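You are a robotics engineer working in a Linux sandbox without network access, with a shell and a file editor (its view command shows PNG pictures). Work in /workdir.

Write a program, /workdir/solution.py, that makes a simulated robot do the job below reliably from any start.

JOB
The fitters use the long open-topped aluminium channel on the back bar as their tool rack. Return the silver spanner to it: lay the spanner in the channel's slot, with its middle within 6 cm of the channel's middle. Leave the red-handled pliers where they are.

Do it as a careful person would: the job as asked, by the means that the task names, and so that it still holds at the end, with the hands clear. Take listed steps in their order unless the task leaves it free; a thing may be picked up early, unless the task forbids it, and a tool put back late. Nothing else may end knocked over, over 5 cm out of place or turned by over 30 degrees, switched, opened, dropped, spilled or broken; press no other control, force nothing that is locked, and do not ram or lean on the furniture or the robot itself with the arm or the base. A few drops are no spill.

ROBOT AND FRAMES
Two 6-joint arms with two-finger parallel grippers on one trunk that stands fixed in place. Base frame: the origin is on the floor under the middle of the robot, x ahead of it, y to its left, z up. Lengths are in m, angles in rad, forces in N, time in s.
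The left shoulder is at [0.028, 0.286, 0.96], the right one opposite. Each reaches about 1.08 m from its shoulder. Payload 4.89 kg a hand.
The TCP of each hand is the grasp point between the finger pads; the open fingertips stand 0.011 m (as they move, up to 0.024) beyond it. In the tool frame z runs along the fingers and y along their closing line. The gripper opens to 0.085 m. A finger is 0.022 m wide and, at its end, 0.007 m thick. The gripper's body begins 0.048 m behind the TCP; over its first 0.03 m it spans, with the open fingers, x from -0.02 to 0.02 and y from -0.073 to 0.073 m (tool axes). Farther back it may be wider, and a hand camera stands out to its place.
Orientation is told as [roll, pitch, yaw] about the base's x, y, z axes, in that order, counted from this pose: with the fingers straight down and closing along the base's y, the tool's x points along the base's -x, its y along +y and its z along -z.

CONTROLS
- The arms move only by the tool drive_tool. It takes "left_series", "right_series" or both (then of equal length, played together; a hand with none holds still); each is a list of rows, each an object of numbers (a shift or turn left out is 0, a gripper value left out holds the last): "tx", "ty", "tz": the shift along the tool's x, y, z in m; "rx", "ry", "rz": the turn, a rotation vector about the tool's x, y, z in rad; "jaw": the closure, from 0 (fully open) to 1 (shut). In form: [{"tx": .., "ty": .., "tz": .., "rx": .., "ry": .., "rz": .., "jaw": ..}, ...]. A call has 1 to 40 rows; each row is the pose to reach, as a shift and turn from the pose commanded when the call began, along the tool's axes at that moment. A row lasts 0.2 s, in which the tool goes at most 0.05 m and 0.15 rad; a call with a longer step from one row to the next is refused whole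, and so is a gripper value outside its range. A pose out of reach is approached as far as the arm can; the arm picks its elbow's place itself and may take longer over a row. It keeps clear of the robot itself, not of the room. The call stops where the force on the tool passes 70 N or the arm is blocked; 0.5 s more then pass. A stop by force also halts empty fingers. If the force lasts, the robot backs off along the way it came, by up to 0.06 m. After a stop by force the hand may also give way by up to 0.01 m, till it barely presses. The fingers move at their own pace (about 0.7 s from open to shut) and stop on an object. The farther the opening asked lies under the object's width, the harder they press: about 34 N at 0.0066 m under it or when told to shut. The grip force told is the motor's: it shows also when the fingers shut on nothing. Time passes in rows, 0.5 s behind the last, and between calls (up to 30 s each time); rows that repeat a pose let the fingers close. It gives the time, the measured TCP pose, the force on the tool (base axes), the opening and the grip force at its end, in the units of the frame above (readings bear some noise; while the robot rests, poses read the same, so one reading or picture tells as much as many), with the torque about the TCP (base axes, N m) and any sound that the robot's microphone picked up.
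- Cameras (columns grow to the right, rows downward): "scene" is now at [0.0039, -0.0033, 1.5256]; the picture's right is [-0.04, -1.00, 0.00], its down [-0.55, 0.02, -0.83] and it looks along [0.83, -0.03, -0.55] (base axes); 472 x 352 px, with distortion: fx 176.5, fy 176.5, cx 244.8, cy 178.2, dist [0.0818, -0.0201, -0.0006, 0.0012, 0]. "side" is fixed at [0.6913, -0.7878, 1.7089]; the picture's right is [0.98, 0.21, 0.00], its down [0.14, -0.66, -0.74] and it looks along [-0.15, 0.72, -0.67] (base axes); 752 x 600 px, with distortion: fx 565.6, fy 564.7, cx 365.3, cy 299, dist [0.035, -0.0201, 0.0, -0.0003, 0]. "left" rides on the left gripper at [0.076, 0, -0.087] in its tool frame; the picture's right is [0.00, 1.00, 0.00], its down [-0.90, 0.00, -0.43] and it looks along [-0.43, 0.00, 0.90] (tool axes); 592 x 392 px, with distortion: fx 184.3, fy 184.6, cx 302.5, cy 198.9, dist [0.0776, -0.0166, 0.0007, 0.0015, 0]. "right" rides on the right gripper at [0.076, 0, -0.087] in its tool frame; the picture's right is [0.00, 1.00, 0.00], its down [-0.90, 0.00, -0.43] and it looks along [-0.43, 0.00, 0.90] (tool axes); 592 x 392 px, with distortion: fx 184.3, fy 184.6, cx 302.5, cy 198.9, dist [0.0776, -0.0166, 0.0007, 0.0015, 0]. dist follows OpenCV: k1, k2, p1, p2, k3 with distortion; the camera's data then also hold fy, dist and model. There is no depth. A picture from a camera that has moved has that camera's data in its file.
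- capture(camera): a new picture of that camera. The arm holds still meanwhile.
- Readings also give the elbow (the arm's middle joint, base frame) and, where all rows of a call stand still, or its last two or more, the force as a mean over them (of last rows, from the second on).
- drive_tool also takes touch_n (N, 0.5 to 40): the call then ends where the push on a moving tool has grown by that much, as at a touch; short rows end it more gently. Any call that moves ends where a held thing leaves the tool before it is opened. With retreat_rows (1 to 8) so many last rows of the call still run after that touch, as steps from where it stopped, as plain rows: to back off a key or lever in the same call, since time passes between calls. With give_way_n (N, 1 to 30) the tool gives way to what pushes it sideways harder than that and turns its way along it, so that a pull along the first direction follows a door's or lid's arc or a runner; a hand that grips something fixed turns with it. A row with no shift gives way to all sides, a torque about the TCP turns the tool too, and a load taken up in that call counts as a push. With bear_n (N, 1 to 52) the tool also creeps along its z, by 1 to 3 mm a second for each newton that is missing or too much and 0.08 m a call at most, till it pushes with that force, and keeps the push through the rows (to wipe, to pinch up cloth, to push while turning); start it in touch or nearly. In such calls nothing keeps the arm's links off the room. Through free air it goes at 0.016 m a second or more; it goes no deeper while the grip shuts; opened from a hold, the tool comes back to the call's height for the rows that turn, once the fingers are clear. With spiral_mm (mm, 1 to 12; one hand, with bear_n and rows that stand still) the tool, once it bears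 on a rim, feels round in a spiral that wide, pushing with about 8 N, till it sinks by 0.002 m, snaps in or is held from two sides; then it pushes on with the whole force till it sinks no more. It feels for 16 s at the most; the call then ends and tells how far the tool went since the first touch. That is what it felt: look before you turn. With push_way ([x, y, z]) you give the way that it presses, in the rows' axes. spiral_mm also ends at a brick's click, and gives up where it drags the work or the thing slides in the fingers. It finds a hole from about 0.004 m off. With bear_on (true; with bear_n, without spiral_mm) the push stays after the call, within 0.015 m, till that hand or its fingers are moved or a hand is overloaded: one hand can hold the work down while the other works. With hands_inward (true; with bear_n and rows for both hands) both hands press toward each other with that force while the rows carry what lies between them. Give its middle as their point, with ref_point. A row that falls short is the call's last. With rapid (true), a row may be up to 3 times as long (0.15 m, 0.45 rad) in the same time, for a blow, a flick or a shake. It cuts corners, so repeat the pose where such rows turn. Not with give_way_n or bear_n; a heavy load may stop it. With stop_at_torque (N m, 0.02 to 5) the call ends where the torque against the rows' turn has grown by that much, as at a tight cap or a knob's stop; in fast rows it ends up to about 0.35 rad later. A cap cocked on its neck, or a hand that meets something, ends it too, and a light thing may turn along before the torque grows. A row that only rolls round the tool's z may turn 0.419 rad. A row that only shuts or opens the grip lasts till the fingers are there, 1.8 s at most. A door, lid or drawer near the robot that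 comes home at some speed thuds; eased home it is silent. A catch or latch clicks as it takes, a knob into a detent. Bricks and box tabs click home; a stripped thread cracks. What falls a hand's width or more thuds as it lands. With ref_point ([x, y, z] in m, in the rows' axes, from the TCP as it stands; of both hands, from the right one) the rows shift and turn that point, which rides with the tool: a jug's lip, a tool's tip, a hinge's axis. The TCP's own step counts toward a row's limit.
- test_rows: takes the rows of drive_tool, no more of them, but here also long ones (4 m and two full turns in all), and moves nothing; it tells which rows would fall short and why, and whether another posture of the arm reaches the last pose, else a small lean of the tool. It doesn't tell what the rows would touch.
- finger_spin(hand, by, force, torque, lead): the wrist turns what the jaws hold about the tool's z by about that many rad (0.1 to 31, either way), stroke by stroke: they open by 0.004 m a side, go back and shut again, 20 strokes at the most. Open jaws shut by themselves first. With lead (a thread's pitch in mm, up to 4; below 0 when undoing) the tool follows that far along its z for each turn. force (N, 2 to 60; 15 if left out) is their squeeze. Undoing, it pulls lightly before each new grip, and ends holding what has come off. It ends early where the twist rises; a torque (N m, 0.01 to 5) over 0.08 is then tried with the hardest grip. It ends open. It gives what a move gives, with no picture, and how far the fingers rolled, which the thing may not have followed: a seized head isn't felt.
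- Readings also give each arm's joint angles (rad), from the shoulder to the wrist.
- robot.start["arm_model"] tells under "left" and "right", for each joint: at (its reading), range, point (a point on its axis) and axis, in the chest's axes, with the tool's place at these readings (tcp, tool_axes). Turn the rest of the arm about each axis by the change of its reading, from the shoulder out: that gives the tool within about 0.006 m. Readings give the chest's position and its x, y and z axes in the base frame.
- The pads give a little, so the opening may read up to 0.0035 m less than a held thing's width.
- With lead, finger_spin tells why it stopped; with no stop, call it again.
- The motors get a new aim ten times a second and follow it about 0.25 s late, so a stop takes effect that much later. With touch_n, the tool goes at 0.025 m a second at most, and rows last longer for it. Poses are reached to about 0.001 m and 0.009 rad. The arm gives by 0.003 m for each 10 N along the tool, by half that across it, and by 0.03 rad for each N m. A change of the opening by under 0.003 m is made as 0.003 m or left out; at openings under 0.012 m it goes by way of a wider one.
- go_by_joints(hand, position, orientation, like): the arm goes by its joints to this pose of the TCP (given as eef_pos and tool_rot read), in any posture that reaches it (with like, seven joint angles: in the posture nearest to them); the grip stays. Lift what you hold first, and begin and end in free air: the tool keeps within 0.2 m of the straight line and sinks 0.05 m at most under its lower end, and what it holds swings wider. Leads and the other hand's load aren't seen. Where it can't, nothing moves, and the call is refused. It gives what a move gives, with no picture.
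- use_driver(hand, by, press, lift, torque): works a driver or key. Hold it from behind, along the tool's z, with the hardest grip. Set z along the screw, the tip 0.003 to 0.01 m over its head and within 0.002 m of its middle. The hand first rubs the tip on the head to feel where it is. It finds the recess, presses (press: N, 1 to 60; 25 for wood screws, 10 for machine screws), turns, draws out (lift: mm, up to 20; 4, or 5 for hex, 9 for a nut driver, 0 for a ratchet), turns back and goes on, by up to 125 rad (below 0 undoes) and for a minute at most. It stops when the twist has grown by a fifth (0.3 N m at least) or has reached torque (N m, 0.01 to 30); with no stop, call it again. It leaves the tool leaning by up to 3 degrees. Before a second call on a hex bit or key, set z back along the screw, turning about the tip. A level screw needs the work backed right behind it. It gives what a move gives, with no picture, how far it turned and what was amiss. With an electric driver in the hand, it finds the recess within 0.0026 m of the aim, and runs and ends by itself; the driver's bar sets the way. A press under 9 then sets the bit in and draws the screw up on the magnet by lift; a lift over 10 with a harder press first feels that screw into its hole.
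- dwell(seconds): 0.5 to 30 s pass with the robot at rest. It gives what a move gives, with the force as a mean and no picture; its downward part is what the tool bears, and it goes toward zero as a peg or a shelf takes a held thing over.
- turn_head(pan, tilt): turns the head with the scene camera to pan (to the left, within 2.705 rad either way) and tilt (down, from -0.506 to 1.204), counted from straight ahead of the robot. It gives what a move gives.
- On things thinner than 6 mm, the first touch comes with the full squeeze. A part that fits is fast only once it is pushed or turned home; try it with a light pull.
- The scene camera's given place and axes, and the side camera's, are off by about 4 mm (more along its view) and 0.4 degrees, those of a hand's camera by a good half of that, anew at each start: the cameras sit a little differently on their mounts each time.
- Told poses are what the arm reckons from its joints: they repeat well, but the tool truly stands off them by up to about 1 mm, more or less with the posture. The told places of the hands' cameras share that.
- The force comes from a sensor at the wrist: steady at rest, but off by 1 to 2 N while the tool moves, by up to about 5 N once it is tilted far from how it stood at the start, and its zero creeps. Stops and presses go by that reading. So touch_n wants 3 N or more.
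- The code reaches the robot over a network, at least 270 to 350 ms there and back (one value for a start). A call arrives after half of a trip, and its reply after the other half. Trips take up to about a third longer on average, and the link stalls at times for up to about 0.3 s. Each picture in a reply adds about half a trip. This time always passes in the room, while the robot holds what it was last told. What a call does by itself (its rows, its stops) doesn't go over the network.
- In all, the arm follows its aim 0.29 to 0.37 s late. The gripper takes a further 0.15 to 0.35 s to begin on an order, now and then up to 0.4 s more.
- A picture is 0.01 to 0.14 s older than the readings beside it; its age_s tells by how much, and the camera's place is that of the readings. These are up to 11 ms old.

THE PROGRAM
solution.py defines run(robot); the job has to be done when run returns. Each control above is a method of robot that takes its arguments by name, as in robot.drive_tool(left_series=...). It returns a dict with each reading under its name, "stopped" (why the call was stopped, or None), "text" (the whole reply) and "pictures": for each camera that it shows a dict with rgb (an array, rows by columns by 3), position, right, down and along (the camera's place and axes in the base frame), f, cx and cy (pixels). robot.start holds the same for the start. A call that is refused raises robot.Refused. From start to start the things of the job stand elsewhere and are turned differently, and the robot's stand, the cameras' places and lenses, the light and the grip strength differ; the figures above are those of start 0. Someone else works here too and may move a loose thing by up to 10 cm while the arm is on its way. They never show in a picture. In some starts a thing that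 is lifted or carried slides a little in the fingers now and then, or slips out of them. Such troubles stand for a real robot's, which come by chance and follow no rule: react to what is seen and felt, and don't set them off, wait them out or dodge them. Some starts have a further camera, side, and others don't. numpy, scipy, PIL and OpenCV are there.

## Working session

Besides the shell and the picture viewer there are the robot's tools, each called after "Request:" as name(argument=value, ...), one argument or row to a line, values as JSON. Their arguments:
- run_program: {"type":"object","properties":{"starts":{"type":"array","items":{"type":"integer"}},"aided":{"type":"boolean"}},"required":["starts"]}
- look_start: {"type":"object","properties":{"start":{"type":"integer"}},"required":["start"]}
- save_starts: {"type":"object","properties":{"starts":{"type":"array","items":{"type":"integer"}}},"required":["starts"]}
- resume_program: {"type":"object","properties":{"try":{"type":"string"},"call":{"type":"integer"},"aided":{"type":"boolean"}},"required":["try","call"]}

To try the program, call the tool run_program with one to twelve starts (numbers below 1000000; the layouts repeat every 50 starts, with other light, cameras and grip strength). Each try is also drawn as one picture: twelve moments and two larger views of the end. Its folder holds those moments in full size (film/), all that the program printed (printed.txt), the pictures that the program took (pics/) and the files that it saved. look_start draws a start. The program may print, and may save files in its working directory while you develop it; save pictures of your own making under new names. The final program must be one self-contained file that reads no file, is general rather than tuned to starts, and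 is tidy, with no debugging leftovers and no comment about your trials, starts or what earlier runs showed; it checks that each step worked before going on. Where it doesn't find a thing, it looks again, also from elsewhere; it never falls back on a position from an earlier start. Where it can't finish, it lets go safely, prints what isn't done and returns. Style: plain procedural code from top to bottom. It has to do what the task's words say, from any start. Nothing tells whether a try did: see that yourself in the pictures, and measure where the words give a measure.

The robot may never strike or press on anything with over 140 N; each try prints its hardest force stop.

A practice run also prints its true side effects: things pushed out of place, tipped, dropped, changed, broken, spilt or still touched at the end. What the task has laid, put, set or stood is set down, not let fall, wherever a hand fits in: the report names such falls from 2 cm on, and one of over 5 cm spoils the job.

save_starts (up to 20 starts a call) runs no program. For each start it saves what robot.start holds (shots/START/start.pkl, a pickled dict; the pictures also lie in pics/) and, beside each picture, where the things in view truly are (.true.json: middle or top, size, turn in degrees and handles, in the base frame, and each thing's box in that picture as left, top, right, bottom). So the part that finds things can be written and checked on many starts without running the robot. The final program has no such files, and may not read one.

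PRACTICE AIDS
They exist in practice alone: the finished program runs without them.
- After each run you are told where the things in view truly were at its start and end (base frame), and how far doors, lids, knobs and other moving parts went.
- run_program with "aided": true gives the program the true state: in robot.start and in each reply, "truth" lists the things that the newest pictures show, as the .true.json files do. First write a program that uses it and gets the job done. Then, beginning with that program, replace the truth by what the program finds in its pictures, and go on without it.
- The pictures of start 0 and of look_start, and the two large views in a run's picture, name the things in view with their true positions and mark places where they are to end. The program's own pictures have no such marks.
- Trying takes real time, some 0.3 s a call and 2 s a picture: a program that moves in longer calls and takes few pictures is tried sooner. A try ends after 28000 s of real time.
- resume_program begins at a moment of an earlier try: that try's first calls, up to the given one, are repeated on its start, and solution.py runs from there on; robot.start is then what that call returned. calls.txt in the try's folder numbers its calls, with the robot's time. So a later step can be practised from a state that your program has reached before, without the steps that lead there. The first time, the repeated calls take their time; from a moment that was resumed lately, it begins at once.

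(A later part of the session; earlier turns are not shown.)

```bash
cd /workdir; python3 dev/sum.py 018; cp dev/main.py solution.py; python3 -c "import solution"; grep -n "truth\|open(\|pickle\|start [0-9]\|TODO\|debug" solution.py; python3 - <<'EOF'
import ast,re
src=open('/workdir/solution.py').read(); t=ast.parse(src)
names=[n.name for n in t.body if isinstance(n,ast.FunctionDef)]
for n in t.body:
    if isinstance(n,ast.Assign):
        names+=[x.id for x in ast.walk(n.targets[0]) if isinstance(x,ast.Name)]
print('unused:',[n for n in names if len(re.findall(r'\b'+n+r'\b',src))<2], len(src.splitlines()))
EOF
sed -n '1,40p' solution.py; sed -n '/^def look_over/,/^def push_to_middle/p' solution.py
```

```text
018_start53 S nopick pick SLIP pick m m m release S
018_start103 S nopick pick m m release S
018_start105 S pick SLIP SLIP nopick pick m m release S
018_start106 S pick m m release S
018_start108 S pick m m release S
018_start109 S pick m m m release S
018_start110 S pick m m release S
018_start111 S pick SLIP pick SLIP drag_sideways pick m m release S S
018_start112 S pick m m release S
018_start113 S pick m m release S
018_start114 S pick m m m m m m release S
018_start153 S pick m m release S
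unused: [] 911
"""Returns the silver spanner to the slot of the aluminium channel.

The hand cameras find the counter, the channel and the spanner. One hand takes
the spanner by its shank, lines it up with the slot by sight, lowers it until the
fingers rest on the rims, and lets go. Each step is checked; after a miss or a
slip the spanner is looked for again.

A spanner pose is (x, y, z, yaw, pitch, roll) of its middle, with its x towards
the open jaw. Channel coordinates are (along, across, height): from the channel's
middle, across counted towards the robot and height from the counter.
"""
from types import SimpleNamespace

import cv2
import numpy as np
from scipy.spatial.transform import Rotation

HANDS = {"left": 1, "right": -1}
UP = np.array([0.0, 0.0, 1.0])
TOOL_DOWN = np.diag([-1.0, 1.0, -1.0])

# The arm: tool to wrist, the wrist's two offsets, and the longest useful shoulder-to-wrist stretch.
TOOL_LENGTH, WRIST_LINK, WRIST_OFFSET, FULL_STRETCH = 0.242, 0.100, 0.134, 0.808
# The nearly shut fingers: a thin pad at the tip, and a thicker back from a step above it.
FINGERTIP, FINGER_HALF, PAD_THICKNESS, BACK_THICKNESS, BACK_STEP = 0.0235, 0.011, 0.007, 0.0125, 0.005
FULL_OPENING, GRIP_OPENING, RELEASE_OPENING = 0.085, 0.029, 0.0178

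CHANNEL_LENGTH, CHANNEL_HALF, SLOT_HALF = 0.77, 0.020, 0.017
CHANNEL_HEIGHT, CHANNEL_FLOOR = 0.024, 0.003
SPANNER_HALF, SHANK_HEIGHT, SHANK_OFFSET, STANDING_HEIGHT = 0.087, 0.004, -0.0006, 0.018
JAW_AND_RING = np.array([[0.072, 0.0007, 0.0], [-0.076, -0.0005, 0.0]])

PARK_HEIGHT = 0.22        # fingertips over the counter when the hand is out of the way,
LOOK_HEIGHT = 0.087       # for a close look,
CARRY_HEIGHT = 0.036      # and while carrying
LANE = 0.10               # distance from the channel at which the spanner is carried
MIDDLE_TOLERANCE = 0.045
TOUCH_N, DRAG_N = 4, 8


def look_over(job, guess):
    """Brings the better placed hand over a guessed pose; gives that hand and its view."""
    hand = choose_hand(job, guess)[0]
    work_with(job, hand)
    rise(job, hand, CARRY_HEIGHT)
    move(job, hand, at_height(job, guess, LOOK_HEIGHT), grip_yaw(job, hand, guess), opening=FULL_OPENING)
    return hand, look(job, hand)


def inspect(job, guess):
    """Follows up a guess with close looks until the spanner lies under the hand; gives its pose or None."""
    for _ in range(5):
        hand, view = look_over(job, guess)
        spanner, score = find_spanner(job, view, guess, 0.15, [SHANK_HEIGHT, 0.016, 0.028])[0]
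        settled = np.linalg.norm(spanner[:2] - guess[:2]) < 0.025 and abs(wrap(spanner[3] - guess[3])) < 0.3
        if settled and score > 0.35 and choose_hand(job, spanner)[0] == hand:
            by_channel = (np.abs(channel_coordinates(job, spanner[:3]))[:2] < [0.3, 0.07]).all()
            return spanner if not by_channel or refit_channel(job, view, spanner) else None
        if score < (0.35 if settled else 0.24):
            return None
        guess = spanner
    return None


def channel_height_at(job, points):
    along, across, _ = np.abs(channel_coordinates(job, points)).T
    heights = np.select([across < SLOT_HALF - 0.002, across < CHANNEL_HALF + 0.002], [CHANNEL_FLOOR, CHANNEL_HEIGHT], 0)
    return heights * (along < CHANNEL_LENGTH / 2 + 0.015)


def plan_grip(job, spanner):
    """A place along the shank and an opening at which the fingers get down beside it, or None."""
    plans = []
    for place in steps(0.05, 0.005):
        point = on_spanner(spanner, [place, 0, 0])
        for opening in (GRIP_OPENING, 0.021):
            floor = 0
            for thickness, relief in ((PAD_THICKNESS, 0), (BACK_THICKNESS, BACK_STEP)):
                span = steps(opening / 2 + thickness, 0.0005)
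                footprint = level_grid(point, spanner[3], steps(FINGER_HALF, 0.001), span)
                floor = max(floor, channel_height_at(job, footprint.reshape(-1, 3)).max() - relief)
            shortfall = floor - max(point[2] - job.top - SHANK_HEIGHT, 0)
            failures = sum(np.linalg.norm((point - other)[:2]) < 0.022 and opening >= width
                           for other, width in job.failed_grips)
            if shortfall < 0.005:
                plans.append((abs(place) - opening + 10 * max(shortfall, 0) + 0.1 * failures, place, opening))
    return min(plans)[1:] if plans else None


def touch_down(job, hand, along, across):
    """Lowers the shut fingertips, closing along the channel, at a place by it; gives the height at which they touch."""
    point = on_channel(job, along, across, CARRY_HEIGHT)
    yaw = min(job.angle - np.pi / 2, job.angle + np.pi / 2, key=lambda yaw: abs(wrist_turn(job, hand, point, yaw)))
    move(job, hand, at_height(job, point, LOOK_HEIGHT), yaw, opening=0)
    move(job, hand, point + 0.01 * UP, yaw, step=0.02)
    lower(job, hand, 0)
    return hand_pose(job, hand).tip[2] - job.top


def lies_in_slot(job, hand, spanner):
    """Whether the spanner lies between the walls and under the rims. A doubtful height is corrected by touch."""
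    ends = channel_coordinates(job, on_spanner(spanner, JAW_AND_RING))
    if (np.abs(ends[:, :2]) > [CHANNEL_LENGTH / 2, 0.010]).any():
        return False
    if ends[:, 2].max() < 0.016:
        return True
    along, _, seen = ends.mean(0) + 0.75 * (ends[ends[:, 2].argmax()] - ends.mean(0))
    felt = touch_down(job, hand, along, 0) - SHANK_HEIGHT
    rise(job, hand, LOOK_HEIGHT)
    spanner[2] += felt - seen
    return felt < 0.014


def drag_sideways(job, hand, spanner):
    """Draws the shank away from the channel's wall under the shut fingertips; False if they do not feel it."""
    along, across, _ = channel_coordinates(job, spanner[:3])
    if abs(across) < CHANNEL_HALF:
        start, way, floor = 0.004, -0.008, CHANNEL_FLOOR
    else:
        start, way, floor = max(abs(across), CHANNEL_HALF + FINGER_HALF + 0.005), 0.04, 0
    if not 0.002 < touch_down(job, hand, along, np.sign(across) * start) - floor < CHANNEL_HEIGHT - 0.003:
        return False
    now = hand_pose(job, hand)
    move(job, hand, now.tip + np.sign(across) * way * channel_axes(job)[1], lean=now.lean, step=0.004, bear_n=DRAG_N)
    return True


def tip_over(job):
    """Looks along the channel for the spanner standing on its edge, and draws it flat; False if it is not there."""
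    last = channel_coordinates(job, job.last_seen[:3])[0]
    for place in np.clip(last + np.array([0, 0.1, -0.1]), -0.25, 0.25):
        guess = np.r_[on_channel(job, place, 0.02, STANDING_HEIGHT), job.angle, 0, np.pi / 2]
        hand, view = look_over(job, guess)
        if refit_channel(job, view, guess):
            spanner, score = find_standing(job, view, place)
            if score > 0.3 and drag_sideways(job, hand, spanner):
                job.last_seen = spanner
                return True
    return False


def locate_spanner(job):
    """The spanner's pose from a close look: where it was last known, else wherever a search leads."""
    if job.last_seen is not None:
        for attempt in range(4):
            spanner = inspect(job, job.last_seen)
            if spanner is not None:
                return spanner
            if attempt == 3 or not tip_over(job):
                break
        if not survey(job):
            return None
    for guess in places_to_search(job):
        spanner = inspect(job, guess)
        if spanner is not None:
            return spanner
    return None


def push_to_middle(job, hand, spanner):
```

```bash
cd /workdir; cmp dev/main.py solution.py && echo same; wc -l solution.py; ls
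```

```text
same
911 solution.py
dev
pics
runs
shots
solution.py
start0
view
```

```bash
cd /workdir; sed -n 1,460p solution.py
```

```text
"""Returns the silver spanner to the slot of the aluminium channel.

The hand cameras find the counter, the channel and the spanner. One hand takes
the spanner by its shank, lines it up with the slot by sight, lowers it until the
fingers rest on the rims, and lets go. Each step is checked; after a miss or a
slip the spanner is looked for again.

A spanner pose is (x, y, z, yaw, pitch, roll) of its middle, with its x towards
the open jaw. Channel coordinates are (along, across, height): from the channel's
middle, across counted towards the robot and height from the counter.
"""
from types import SimpleNamespace

import cv2
import numpy as np
from scipy.spatial.transform import Rotation

HANDS = {"left": 1, "right": -1}
UP = np.array([0.0, 0.0, 1.0])
TOOL_DOWN = np.diag([-1.0, 1.0, -1.0])

# The arm: tool to wrist, the wrist's two offsets, and the longest useful shoulder-to-wrist stretch.
TOOL_LENGTH, WRIST_LINK, WRIST_OFFSET, FULL_STRETCH = 0.242, 0.100, 0.134, 0.808
# The nearly shut fingers: a thin pad at the tip, and a thicker back from a step above it.
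FINGERTIP, FINGER_HALF, PAD_THICKNESS, BACK_THICKNESS, BACK_STEP = 0.0235, 0.011, 0.007, 0.0125, 0.005
FULL_OPENING, GRIP_OPENING, RELEASE_OPENING = 0.085, 0.029, 0.0178

CHANNEL_LENGTH, CHANNEL_HALF, SLOT_HALF = 0.77, 0.020, 0.017
CHANNEL_HEIGHT, CHANNEL_FLOOR = 0.024, 0.003
SPANNER_HALF, SHANK_HEIGHT, SHANK_OFFSET, STANDING_HEIGHT = 0.087, 0.004, -0.0006, 0.018
JAW_AND_RING = np.array([[0.072, 0.0007, 0.0], [-0.076, -0.0005, 0.0]])

PARK_HEIGHT = 0.22        # fingertips over the counter when the hand is out of the way,
LOOK_HEIGHT = 0.087       # for a close look,
CARRY_HEIGHT = 0.036      # and while carrying
LANE = 0.10               # distance from the channel at which the spanner is carried
MIDDLE_TOLERANCE = 0.045
TOUCH_N, DRAG_N = 4, 8


# ---------------------------------------------------------------- geometry

def wrap(angle):
    return (angle + np.pi) % (2 * np.pi) - np.pi


def heading(angle):
    return np.array([np.cos(angle), np.sin(angle), 0.0])


def channel_axes(job):
    across = heading(job.angle + np.pi / 2)
    return np.array([heading(job.angle), across if across @ job.middle < 0 else -across, UP])


def on_channel(job, along, across, height):
    return job.middle + job.top * UP + np.array([along, across, height]) @ channel_axes(job)


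def channel_coordinates(job, points):
    return (points - on_channel(job, 0, 0, 0)) @ channel_axes(job).T


def at_height(job, point, height):
    return np.array([point[0], point[1], job.top + height])


def spanner_axes(poses):
    return Rotation.from_euler("xyz", poses[..., [5, 4, 3]]).as_matrix()


def on_spanner(pose, points):
    return pose[:3] + np.asarray(points) @ spanner_axes(pose).T


# ---------------------------------------------------------------- the arms

def tool_axes(yaw, lean):
    return (Rotation.from_rotvec(lean) * Rotation.from_euler("z", yaw)).as_matrix() @ TOOL_DOWN


def arm_posture(job, hand, tip, axes=TOOL_DOWN):
    """The direction of the arm and its shoulder-to-wrist stretch with the fingertips at tip."""
    base = np.add(job.readings["arm_model"][hand]["point"][0], job.readings["chest position"])
    wrist = tip - (TOOL_LENGTH + FINGERTIP) * axes[:, 2] - base
    offset = np.arcsin(min(WRIST_OFFSET / np.hypot(wrist[0], wrist[1]), 1))
    direction = np.arctan2(wrist[1], wrist[0]) + HANDS[hand] * offset
    link = np.cross(axes[:, 2], heading(direction + np.pi / 2))
    wrist = wrist - WRIST_LINK * link / np.linalg.norm(link)
    return direction, np.hypot(wrist @ heading(direction), wrist[2])


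def lean_to_reach(job, hand, tip, about=None, lean=np.zeros(3)):
    """Adds to lean the least outward tilt, about a given axis if any, that brings tip within reach."""
    axis = heading(arm_posture(job, hand, tip)[0] - np.pi / 2)
    if about is not None:
        axis = about * np.copysign(1, about @ axis)
    for angle in np.arange(0, 0.6, 0.005):
        if arm_posture(job, hand, tip, tool_axes(0, lean + angle * axis))[1] < FULL_STRETCH:
            break
    return lean + angle * axis


def hand_pose(job, hand):
    """Fingertip position, tool axes, yaw and lean as last read."""
    axes = Rotation.from_euler("xyz", job.readings[hand + "_tool_rot"]).as_matrix() @ TOOL_DOWN
    tilt = np.cross(-UP, axes[:, 2])
    lean = tilt / np.sinc(np.arcsin(min(np.linalg.norm(tilt), 1)) / np.pi)
    level = Rotation.from_rotvec(-lean).as_matrix() @ axes @ TOOL_DOWN
    tip = np.array(job.readings[hand + "_eef_pos"]) + FINGERTIP * axes[:, 2]
    return SimpleNamespace(tip=tip, axes=axes, yaw=np.arctan2(level[1, 0], level[0, 0]), lean=lean)


def wrist_turn(job, hand, tip, yaw):
    return wrap(yaw - arm_posture(job, hand, tip)[0])


def is_holding(job, hand):
    return 0.006 < job.readings[hand + "_opening"] < 0.020 and job.readings[hand + "_grip_force"] > 5


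def drive(job, hand, rows, **options):
    carrying = is_holding(job, hand) and "jaw" not in rows[0]
    reply = job.robot.drive_tool(**{hand + "_series": rows}, **options)
    job.readings.update(reply)
    if carrying and not is_holding(job, hand):
        print("The spanner slipped out of the fingers; looking for it again.")
    return reply["stopped"] is None


def closure(opening):
    return float(np.clip(1 - opening / FULL_OPENING, 0, 1))


def move(job, hand, tip, yaw=None, lean=None, opening=None, step=0.04, **options):
    """Takes the fingertips along a straight line; False if the move was stopped on the way."""
    start = hand_pose(job, hand)
    lean = lean_to_reach(job, hand, tip) if lean is None else lean
    turn = 0.0
    if yaw is not None:
        turn = (arm_posture(job, hand, tip)[0] + wrist_turn(job, hand, tip, yaw)
                - arm_posture(job, hand, start.tip)[0] - wrist_turn(job, hand, start.tip, start.yaw))
    count = int(max(np.linalg.norm(tip - start.tip) / step, (abs(turn) + np.linalg.norm(lean - start.lean)) / 0.12)) + 1
    for first in range(0, count, 24):
        now = hand_pose(job, hand)
        rows = []
        for share in np.arange(first + 1, min(first + 24, count) + 1) / count:
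            axes = tool_axes(start.yaw + share * turn, start.lean + share * (lean - start.lean))
            shift = start.tip + share * (tip - start.tip) - now.tip - FINGERTIP * (axes - now.axes)[:, 2]
            values = [*(shift @ now.axes), *Rotation.from_matrix(now.axes.T @ axes).as_rotvec()]
            rows.append(dict(zip(("tx", "ty", "tz", "rx", "ry", "rz"), map(float, values))))
            if opening is not None:
                rows[-1]["jaw"] = closure(opening)
        if not drive(job, hand, rows, **options):
            return False
    return True


def lower(job, hand, height):
    """Feels straight down to a height over the counter; True if something was touched first."""
    now = hand_pose(job, hand)
    return not move(job, hand, at_height(job, now.tip, height), lean=now.lean, step=0.003, touch_n=TOUCH_N)


def rise(job, hand, height):
    now = hand_pose(job, hand)
    if now.tip[2] < job.top + height - 0.003:
        move(job, hand, at_height(job, now.tip, height), step=0.012)


def set_opening(job, hand, opening):
    drive(job, hand, [{"jaw": closure(opening)}] * 3)


def work_with(job, hand):
    """Parks the other hand out of the way."""
    if job.hand != hand:
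        other = "left" if hand == "right" else "right"
        rise(job, other, LOOK_HEIGHT)
        move(job, other, np.array([0.40, 0.58 * HANDS[other], job.top + PARK_HEIGHT]), 0.0, opening=FULL_OPENING)
        job.hand = hand


# ---------------------------------------------------------------- pictures

# One finger's outline in the hand camera, shut and open, in focal lengths from the picture's centre.
FINGER_SHUT = np.array([(0, 23), (10, 22), (20, 28), (26, 55), (56, 61), (70, 70), (230, 195),
                        (0, 195), (0, 150), (4, 150), (4, 90), (0, 60)]) / 184
FINGER_OPEN = np.array([(67, 30), (78, 30), (98, 44), (126, 77), (195, 96), (215, 109), (295, 195),
                        (0, 195), (0, 130), (80, 130), (92, 105), (67, 55)]) / 184


def blur(image, sigma):
    return cv2.GaussianBlur(image, (0, 0), sigma)


def sample(image, pixels):
    return cv2.remap(image, np.float32(pixels), None, cv2.INTER_LINEAR, borderValue=0)


def make_view(picture, opening):
    """The picture with its log brightness and a mask of what the gripper leaves free."""
    view = dict(picture)
    view["shade"] = blur(np.log(np.asarray(picture["rgb"], np.float32).mean(2) + 20), 0.6)
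    free = np.zeros_like(view["shade"])
    free[1:-1, 1:-1] = 1
    finger = FINGER_SHUT + (FINGER_OPEN - FINGER_SHUT) * opening / FULL_OPENING
    for side in (-1, 1):
        cv2.fillPoly(free, [np.int32(finger * [side, 1] * view["f"] + [view["cx"], view["cy"]])], 0)
    view["free"] = cv2.erode(free, np.ones((11, 11), np.uint8))
    return view


def take_view(job, hand):
    return make_view(job.robot.capture(camera=hand)["pictures"][hand], job.readings[hand + "_opening"])


def corrected(job, hand, view):
    """The view with its camera moved to where the calibration puts it."""
    sideways, seen_top = job.calibration[hand]
    return {**view, "position": view["position"] + sideways * view["right"] + (job.top - seen_top) * UP}


def look(job, hand):
    return corrected(job, hand, take_view(job, hand))


def project(view, points):
    ray = points - view["position"]
    depth = ray @ view["along"]
    x, y = (ray @ view[axis] / np.maximum(depth, 1e-4) for axis in ("right", "down"))
    k1, k2, p1, p2, k3 = view.get("dist", np.zeros(5))
    r2 = x * x + y * y
    gain = 1 + r2 * (k1 + r2 * (k2 + r2 * k3))
    u = view["f"] * (x * gain + 2 * p1 * x * y + p2 * (r2 + 2 * x * x)) + view["cx"]
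    v = view.get("fy", view["f"]) * (y * gain + p1 * (r2 + 2 * y * y) + 2 * p2 * x * y) + view["cy"]
    return np.where(((depth > 0.01) & (r2 < 3.5))[..., None], np.stack([u, v], -1), -99)


def level_grid(centre, angle, along, across):
    return centre + along[:, None, None] * heading(angle) + across[None, :, None] * heading(angle + np.pi / 2)


def steps(half, cell):
    return np.arange(-round(half / cell), round(half / cell) + 1) * cell


def from_above(view, grid):
    """Log brightness at the grid's points, and which of them the camera sees."""
    pixels = project(view, grid)
    return sample(view["shade"], pixels), np.float32(sample(view["free"], pixels) > 0.99)


def grain(view, grid):
    """Fine detail at the grid's points, without the slow changes of the light."""
    shade, seen = from_above(view, grid)
    fine, coarse = (blur(shade * seen, sigma) / np.maximum(blur(seen, sigma), 1e-3) for sigma in (1, 4))
    return (fine - coarse) * seen, seen


def camera_offset(view):
    """How far the camera sits to the right of its told place, from the symmetry of the open fingers."""
    f, finger_depth = view["f"], 0.10
    slope = np.tanh(cv2.Sobel(view["shade"], cv2.CV_32F, 1, 0))
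    spread, rows = np.meshgrid(np.arange(0.33 * f, 0.62 * f), view["cy"] + np.arange(0.12 * f, 0.38 * f))
    middles = view["cx"] + steps(12, 0.1)
    likeness = []
    for middle in middles:
        left, right = (sample(slope, np.dstack([middle + side * spread, rows])) for side in (-1, 1))
        likeness.append((left * right).sum())
    return (view["cx"] - middles[np.argmin(likeness)]) / f * finger_depth


def counter_height(first, second):
    """The height at which the counter's grain coincides in two views of one camera, or None."""
    eye = (first["position"] + second["position"]) / 2
    heights = eye[2] - np.arange(0.15, 0.5, 0.002)
    scores = []
    for z in heights:
        grid = level_grid(np.array([eye[0] + 0.2, eye[1], z]), 0, steps(0.25, 0.003), steps(0.3, 0.003))
        (one, seen_one), (two, seen_two) = grain(first, grid), grain(second, grid)
        plain = np.float32(cv2.dilate(np.maximum(np.abs(one), np.abs(two)), np.ones((9, 9), np.uint8)) < 0.08)
        one, two = (image * plain * seen_one * seen_two for image in (one, two))
        scores.append((one * two).sum() / np.sqrt((one * one).sum() * (two * two).sum() + 1e-3))
    scores = np.array(scores)
    if scores.max() < 0.35:
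        return None
    return np.average(heights, weights=np.clip(scores - 0.9 * scores.max(), 0, None))


# ---------------------------------------------------------------- seeing the channel

def channel_shades(across, eye_across, eye_height):
    """Expected log brightness along the sight lines through points across the channel at rim height."""
    slant = (across - eye_across) / eye_height
    at_floor = across + slant * (CHANNEL_HEIGHT - CHANNEL_FLOOR)
    at_counter = across + slant * CHANNEL_HEIGHT
    slot, rim = np.abs(across) < SLOT_HALF, np.abs(across) < CHANNEL_HALF
    floor = slot & (np.abs(at_floor) < SLOT_HALF)
    outer_wall = (np.abs(at_counter) < CHANNEL_HALF) | (at_counter * across < 0)
    return np.float32(np.select([floor, slot, rim, outer_wall], [-0.2, -1.0, 0.0, -0.6], 0.0))


def channel_response(view, centre, angle, along, margin, cell):
    """How well the channel's cross-section matches, and whether it is seen, by place along and shift across a line."""
    rim = centre + CHANNEL_HEIGHT * UP
    section, shifts = steps(0.064, cell), steps(margin, cell)
    pad = len(section) // 2
    shade, seen = from_above(view, level_grid(rim, angle, along, steps((pad + len(shifts) // 2) * cell, cell)))
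    eye = (view["position"] - rim) @ np.array([heading(angle + np.pi / 2), UP]).T
    pixel = max(np.linalg.norm(eye) / view["f"] / cell, 1.0)
    soften = cv2.getGaussianKernel(2 * int(3 * pixel) + 1, pixel, cv2.CV_32F).T
    model = np.gradient(cv2.filter2D(channel_shades(section, *eye)[None], -1, soften), axis=1)
    peak, energy = np.abs(model).max(), (model ** 2).sum()
    seen = cv2.erode(seen, np.ones(soften.shape, np.uint8))
    slope = peak * np.tanh(np.gradient(cv2.filter2D(shade, -1, soften), axis=1) / peak) * seen
    near_edges = cv2.dilate(np.float32(np.abs(model) > 0.05 * peak), np.ones((1, 4 * int(pixel) + 1), np.uint8))
    match = cv2.filter2D(slope, -1, model) / np.sqrt(energy * (cv2.filter2D(slope ** 2, -1, near_edges) + 0.1 * energy))
    cover = np.float32(cv2.filter2D(seen, -1, model ** 2 / energy) > 0.55)
    return (match * cover)[:, pad:-pad], cover[:, pad:-pad]


def fit_channel(view, centre, angle, along, margin, cell, turning=True):
    """Refines a guessed centre line; also gives the match and the cover at each place along it."""
    for margin in (margin, 6 * cell):
        match, cover = channel_response(view, centre, angle, along, margin, cell)
        columns, rows = np.meshgrid(np.arange(match.shape[1]), np.arange(len(along)))
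        turns = steps(margin if turning else 0, cell / 2) / along[-1]
        lines = [np.dstack([columns + turn * along[:, None] / cell, rows]) for turn in turns]
        totals = np.array([sample(match * np.abs(match), line).sum(0) for line in lines])
        best, shift = np.unravel_index(totals.argmax(), totals.shape)
        centre = centre + steps(margin, cell)[shift] * heading(angle + np.pi / 2)
        angle += np.arctan(turns[best])
    return centre, angle, sample(match, lines[best])[:, shift], sample(cover, lines[best])[:, shift]


def channel_guesses(views, top):
    """Long dark bands with brighter counter on both sides, as (centre, angle)."""
    cell, eye = 0.005, np.mean([view["position"] for view in views], 0)
    centre, span = np.array([eye[0] + 0.2, eye[1], top]), steps(0.75, cell)
    maps = [from_above(view, level_grid(centre + CHANNEL_HEIGHT / 2 * UP, 0, span, span)) for view in views]
    size = len(span)
    bands = []
    for angle in np.radians(np.arange(0, 180, 2)):
        turn = cv2.getRotationMatrix2D((size // 2, size // 2), -np.degrees(angle), 1)
        votes = 0
        for images in maps:
            shade, seen = (cv2.warpAffine(image, turn, (size, size)) for image in images)
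            before, after = (np.roll(cv2.blur(shade, (3, 3)), shift, 1) for shift in (11, -11))
            darkness = np.minimum(before, after) - cv2.blur(shade, (9, 3)) - 0.5 * np.abs(before - after)
            votes = votes + np.clip(darkness - 0.1, -0.1, 0.3) * (cv2.blur(seen, (25, 3)) > 0.99)
        votes = cv2.blur(votes, (1, round(CHANNEL_LENGTH / cell)), borderType=cv2.BORDER_CONSTANT)
        for _ in range(2):
            i, j = np.unravel_index(votes.argmax(), votes.shape)
            bands.append((votes[i, j], centre + span[i] * heading(angle) + span[j] * heading(angle + np.pi / 2), angle))
            votes[:, max(j - 10, 0):j + 11] = -1
    guesses = []
    for _, place, angle in sorted(bands, key=lambda band: -band[0]):
        if all(abs((place - p) @ heading(a + np.pi / 2)) > 0.05 or abs(np.sin(angle - a)) > 0.15 for p, a in guesses):
            guesses.append((place, angle))
    return guesses[:3]


def find_channel(views, top):
    """Middle and angle of the channel, or None unless both its section and its ends show clearly."""
    along = steps(0.7, 0.004)
    inside = np.float32(np.abs(along[:, None] - along) < CHANNEL_LENGTH / 2)
    found, best_gain = None, 40
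    for centre, angle in channel_guesses(views, top):
        fits = [fit_channel(view, centre, angle, along, 0.03, 0.001) for view in views]
        centres, angles, matches, covers = zip(*fits)
        weights = np.clip(np.sum(matches, 1), 1e-3, None) ** 2
        evidence = np.sum(matches, 0) - 0.35 * np.sum(covers, 0)
        gain = inside @ evidence - (1 - inside) @ np.clip(evidence, 0, None)
        likely = along[gain > gain.max() - 1.5]
        if gain.max() > best_gain and np.ptp(likely) < 0.04:
            angle, best_gain = np.average(angles, weights=weights), gain.max()
            found = np.average(centres, 0, weights) + likely.mean() * heading(angle), angle
    return found


def refit_channel(job, view, spanner, shifts=(0, -0.02, 0.02), turning=True, least=0.53):
    """Corrects the channel's line from a close view, leaving out what the spanner hides; False if it is not there."""
    hidden = np.zeros_like(view["free"])
    pixels = project(view, on_spanner(spanner, SPANNER_EDGES[0]))
    for parts in ((0,), (1, 2), (3, 4)):
        cv2.fillConvexPoly(hidden, cv2.convexHull(np.int32(pixels[np.isin(SPANNER_PART, parts)])), 1)
    view = {**view, "free": view["free"] * (1 - cv2.dilate(hidden, np.ones((5, 5), np.uint8)))}
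    place = channel_coordinates(job, spanner[:3])[0]
    for shift in shifts:
        centre, angle, match, cover = fit_channel(view, on_channel(job, place, shift, 0), job.angle,
                                                  steps(0.16, 0.004), 0.016, 0.0004, turning)
        clearest = np.sort(match)[-max(int(cover.sum() / 3), 6):]
        if clearest.mean() > least:
            job.middle, job.angle = (centre - place * heading(angle)) * [1, 1, 0], angle
            return True
    return False


# ---------------------------------------------------------------- seeing the spanner

def outline(millimetres, height, spacing=2.5):
    """Starts and ends of short even pieces of a line on the spanner, in metres."""
    points = np.array(millimetres, float)
    run = np.r_[0, np.cumsum(np.linalg.norm(np.diff(points, axis=0), axis=1))]
    at = np.linspace(0, run[-1], int(run[-1] / spacing) + 2)
    ends = np.stack([np.interp(at, run, points[:, 0]), np.interp(at, run, points[:, 1]), height + 0 * at], 1) / 1000
    return np.stack([ends[:-1], ends[1:]])


CIRCLE = np.array([heading(angle)[:2] for angle in np.linspace(0, 2 * np.pi, 25)])
SHANK = np.hstack([outline([(-64, 5.5), (0, 5.2), (40, 5.3), (58, 6.5)], 1, 5),
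                   outline([(-64, -6), (0, -6.3), (40, -7.3), (60, -9.7)], 1, 5)])
JAW = np.hstack([outline([(60, 7), (62.5, 10.5), (66, 13), (72, 14.6), (78, 13.5), (83, 10.5)], 0),
                 outline([(82, 10.3), (68.5, 6.7), (67.5, 0.5), (71.8, -7.5), (86, -3.4)], 1),
                 outline([(87, -5.5), (83, -10.2), (78, -12.6), (72, -13.2), (66, -12.2), (63, -10.3)], 0)])
RING = np.hstack([outline(CIRCLE * radius + [-76, -0.5], 3) for radius in (10.8, 6.7)])
SPANNER_EDGES = np.hstack([SHANK, JAW, RING])
# Five parts are scored: the shank, and the crosswise and the lengthwise edges of the jaw and of the ring.
LENGTHWISE = np.abs(SPANNER_EDGES[1] - SPANNER_EDGES[0]).argmax(1) == 0
SPANNER_PART = np.repeat([-1, 1, 3], [SHANK.shape[1], JAW.shape[1], RING.shape[1]]) + LENGTHWISE
PART_WEIGHTS = np.float32([(SPANNER_PART == part) / (SPANNER_PART == part).sum() for part in range(5)])


def edge_field(shade, free, soft):
    """Edge directions as doubled-angle vectors, so that bright and dark chrome look alike."""
    gx, gy = cv2.Sobel(shade, cv2.CV_32F, 1, 0) / 8, cv2.Sobel(shade, cv2.CV_32F, 0, 1) / 8
    weight = free / (gx * gx + gy * gy + soft * soft)
    return np.dstack([(gx * gx - gy * gy) * weight, 2 * gx * gy * weight])


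def blend(parts):
    """One score from those of the parts; the poorest part counts heavily."""
    return (parts[0] + parts.sum(0)) / 9 + parts.min(0) / 3


def part_scores(view, field, poses):
    points = np.einsum("nij,epj->enpi", spanner_axes(poses), SPANNER_EDGES, optimize=True) + poses[:, None, :3]
    first, second = project(view, points)
    du, dv = np.moveaxis(second - first, -1, 0)
    edges = sample(field, (first + second) / 2)
    match = (edges[..., 0] * (dv * dv - du * du) - edges[..., 1] * 2 * du * dv) / (du * du + dv * dv + 1e-9)
    return PART_WEIGHTS @ (match + 0.15 * (1 - sample(view["free"], (first + second) / 2))).T


def fit_spanner(view, pose, spread):
    """Refines a pose by matching the outline; spread says how far each number may be off. Gives pose and score."""
    random = np.random.default_rng(0)
    edges = edge_field(view["shade"], view["free"], 0.05)
    pixel = np.linalg.norm(pose[:3] - view["position"]) / view["f"]
    for scale, soften in ((1, 0.002), (0.6, 0.0015), (0.3, 0.001), (0.15, 0.0005)):
        field = blur(edges, max(soften / pixel, 0.6))
        for _ in range(4):
            poses = pose + random.normal(size=(200, 6)) * spread * scale * random.uniform(0.1, 0.7, (200, 1))
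            poses[0] = pose
            parts = part_scores(view, field, poses)
            best = (parts[0] + parts.sum(0)).argmax()
            pose = poses[best]
    return pose, blend(parts[:, best])
```

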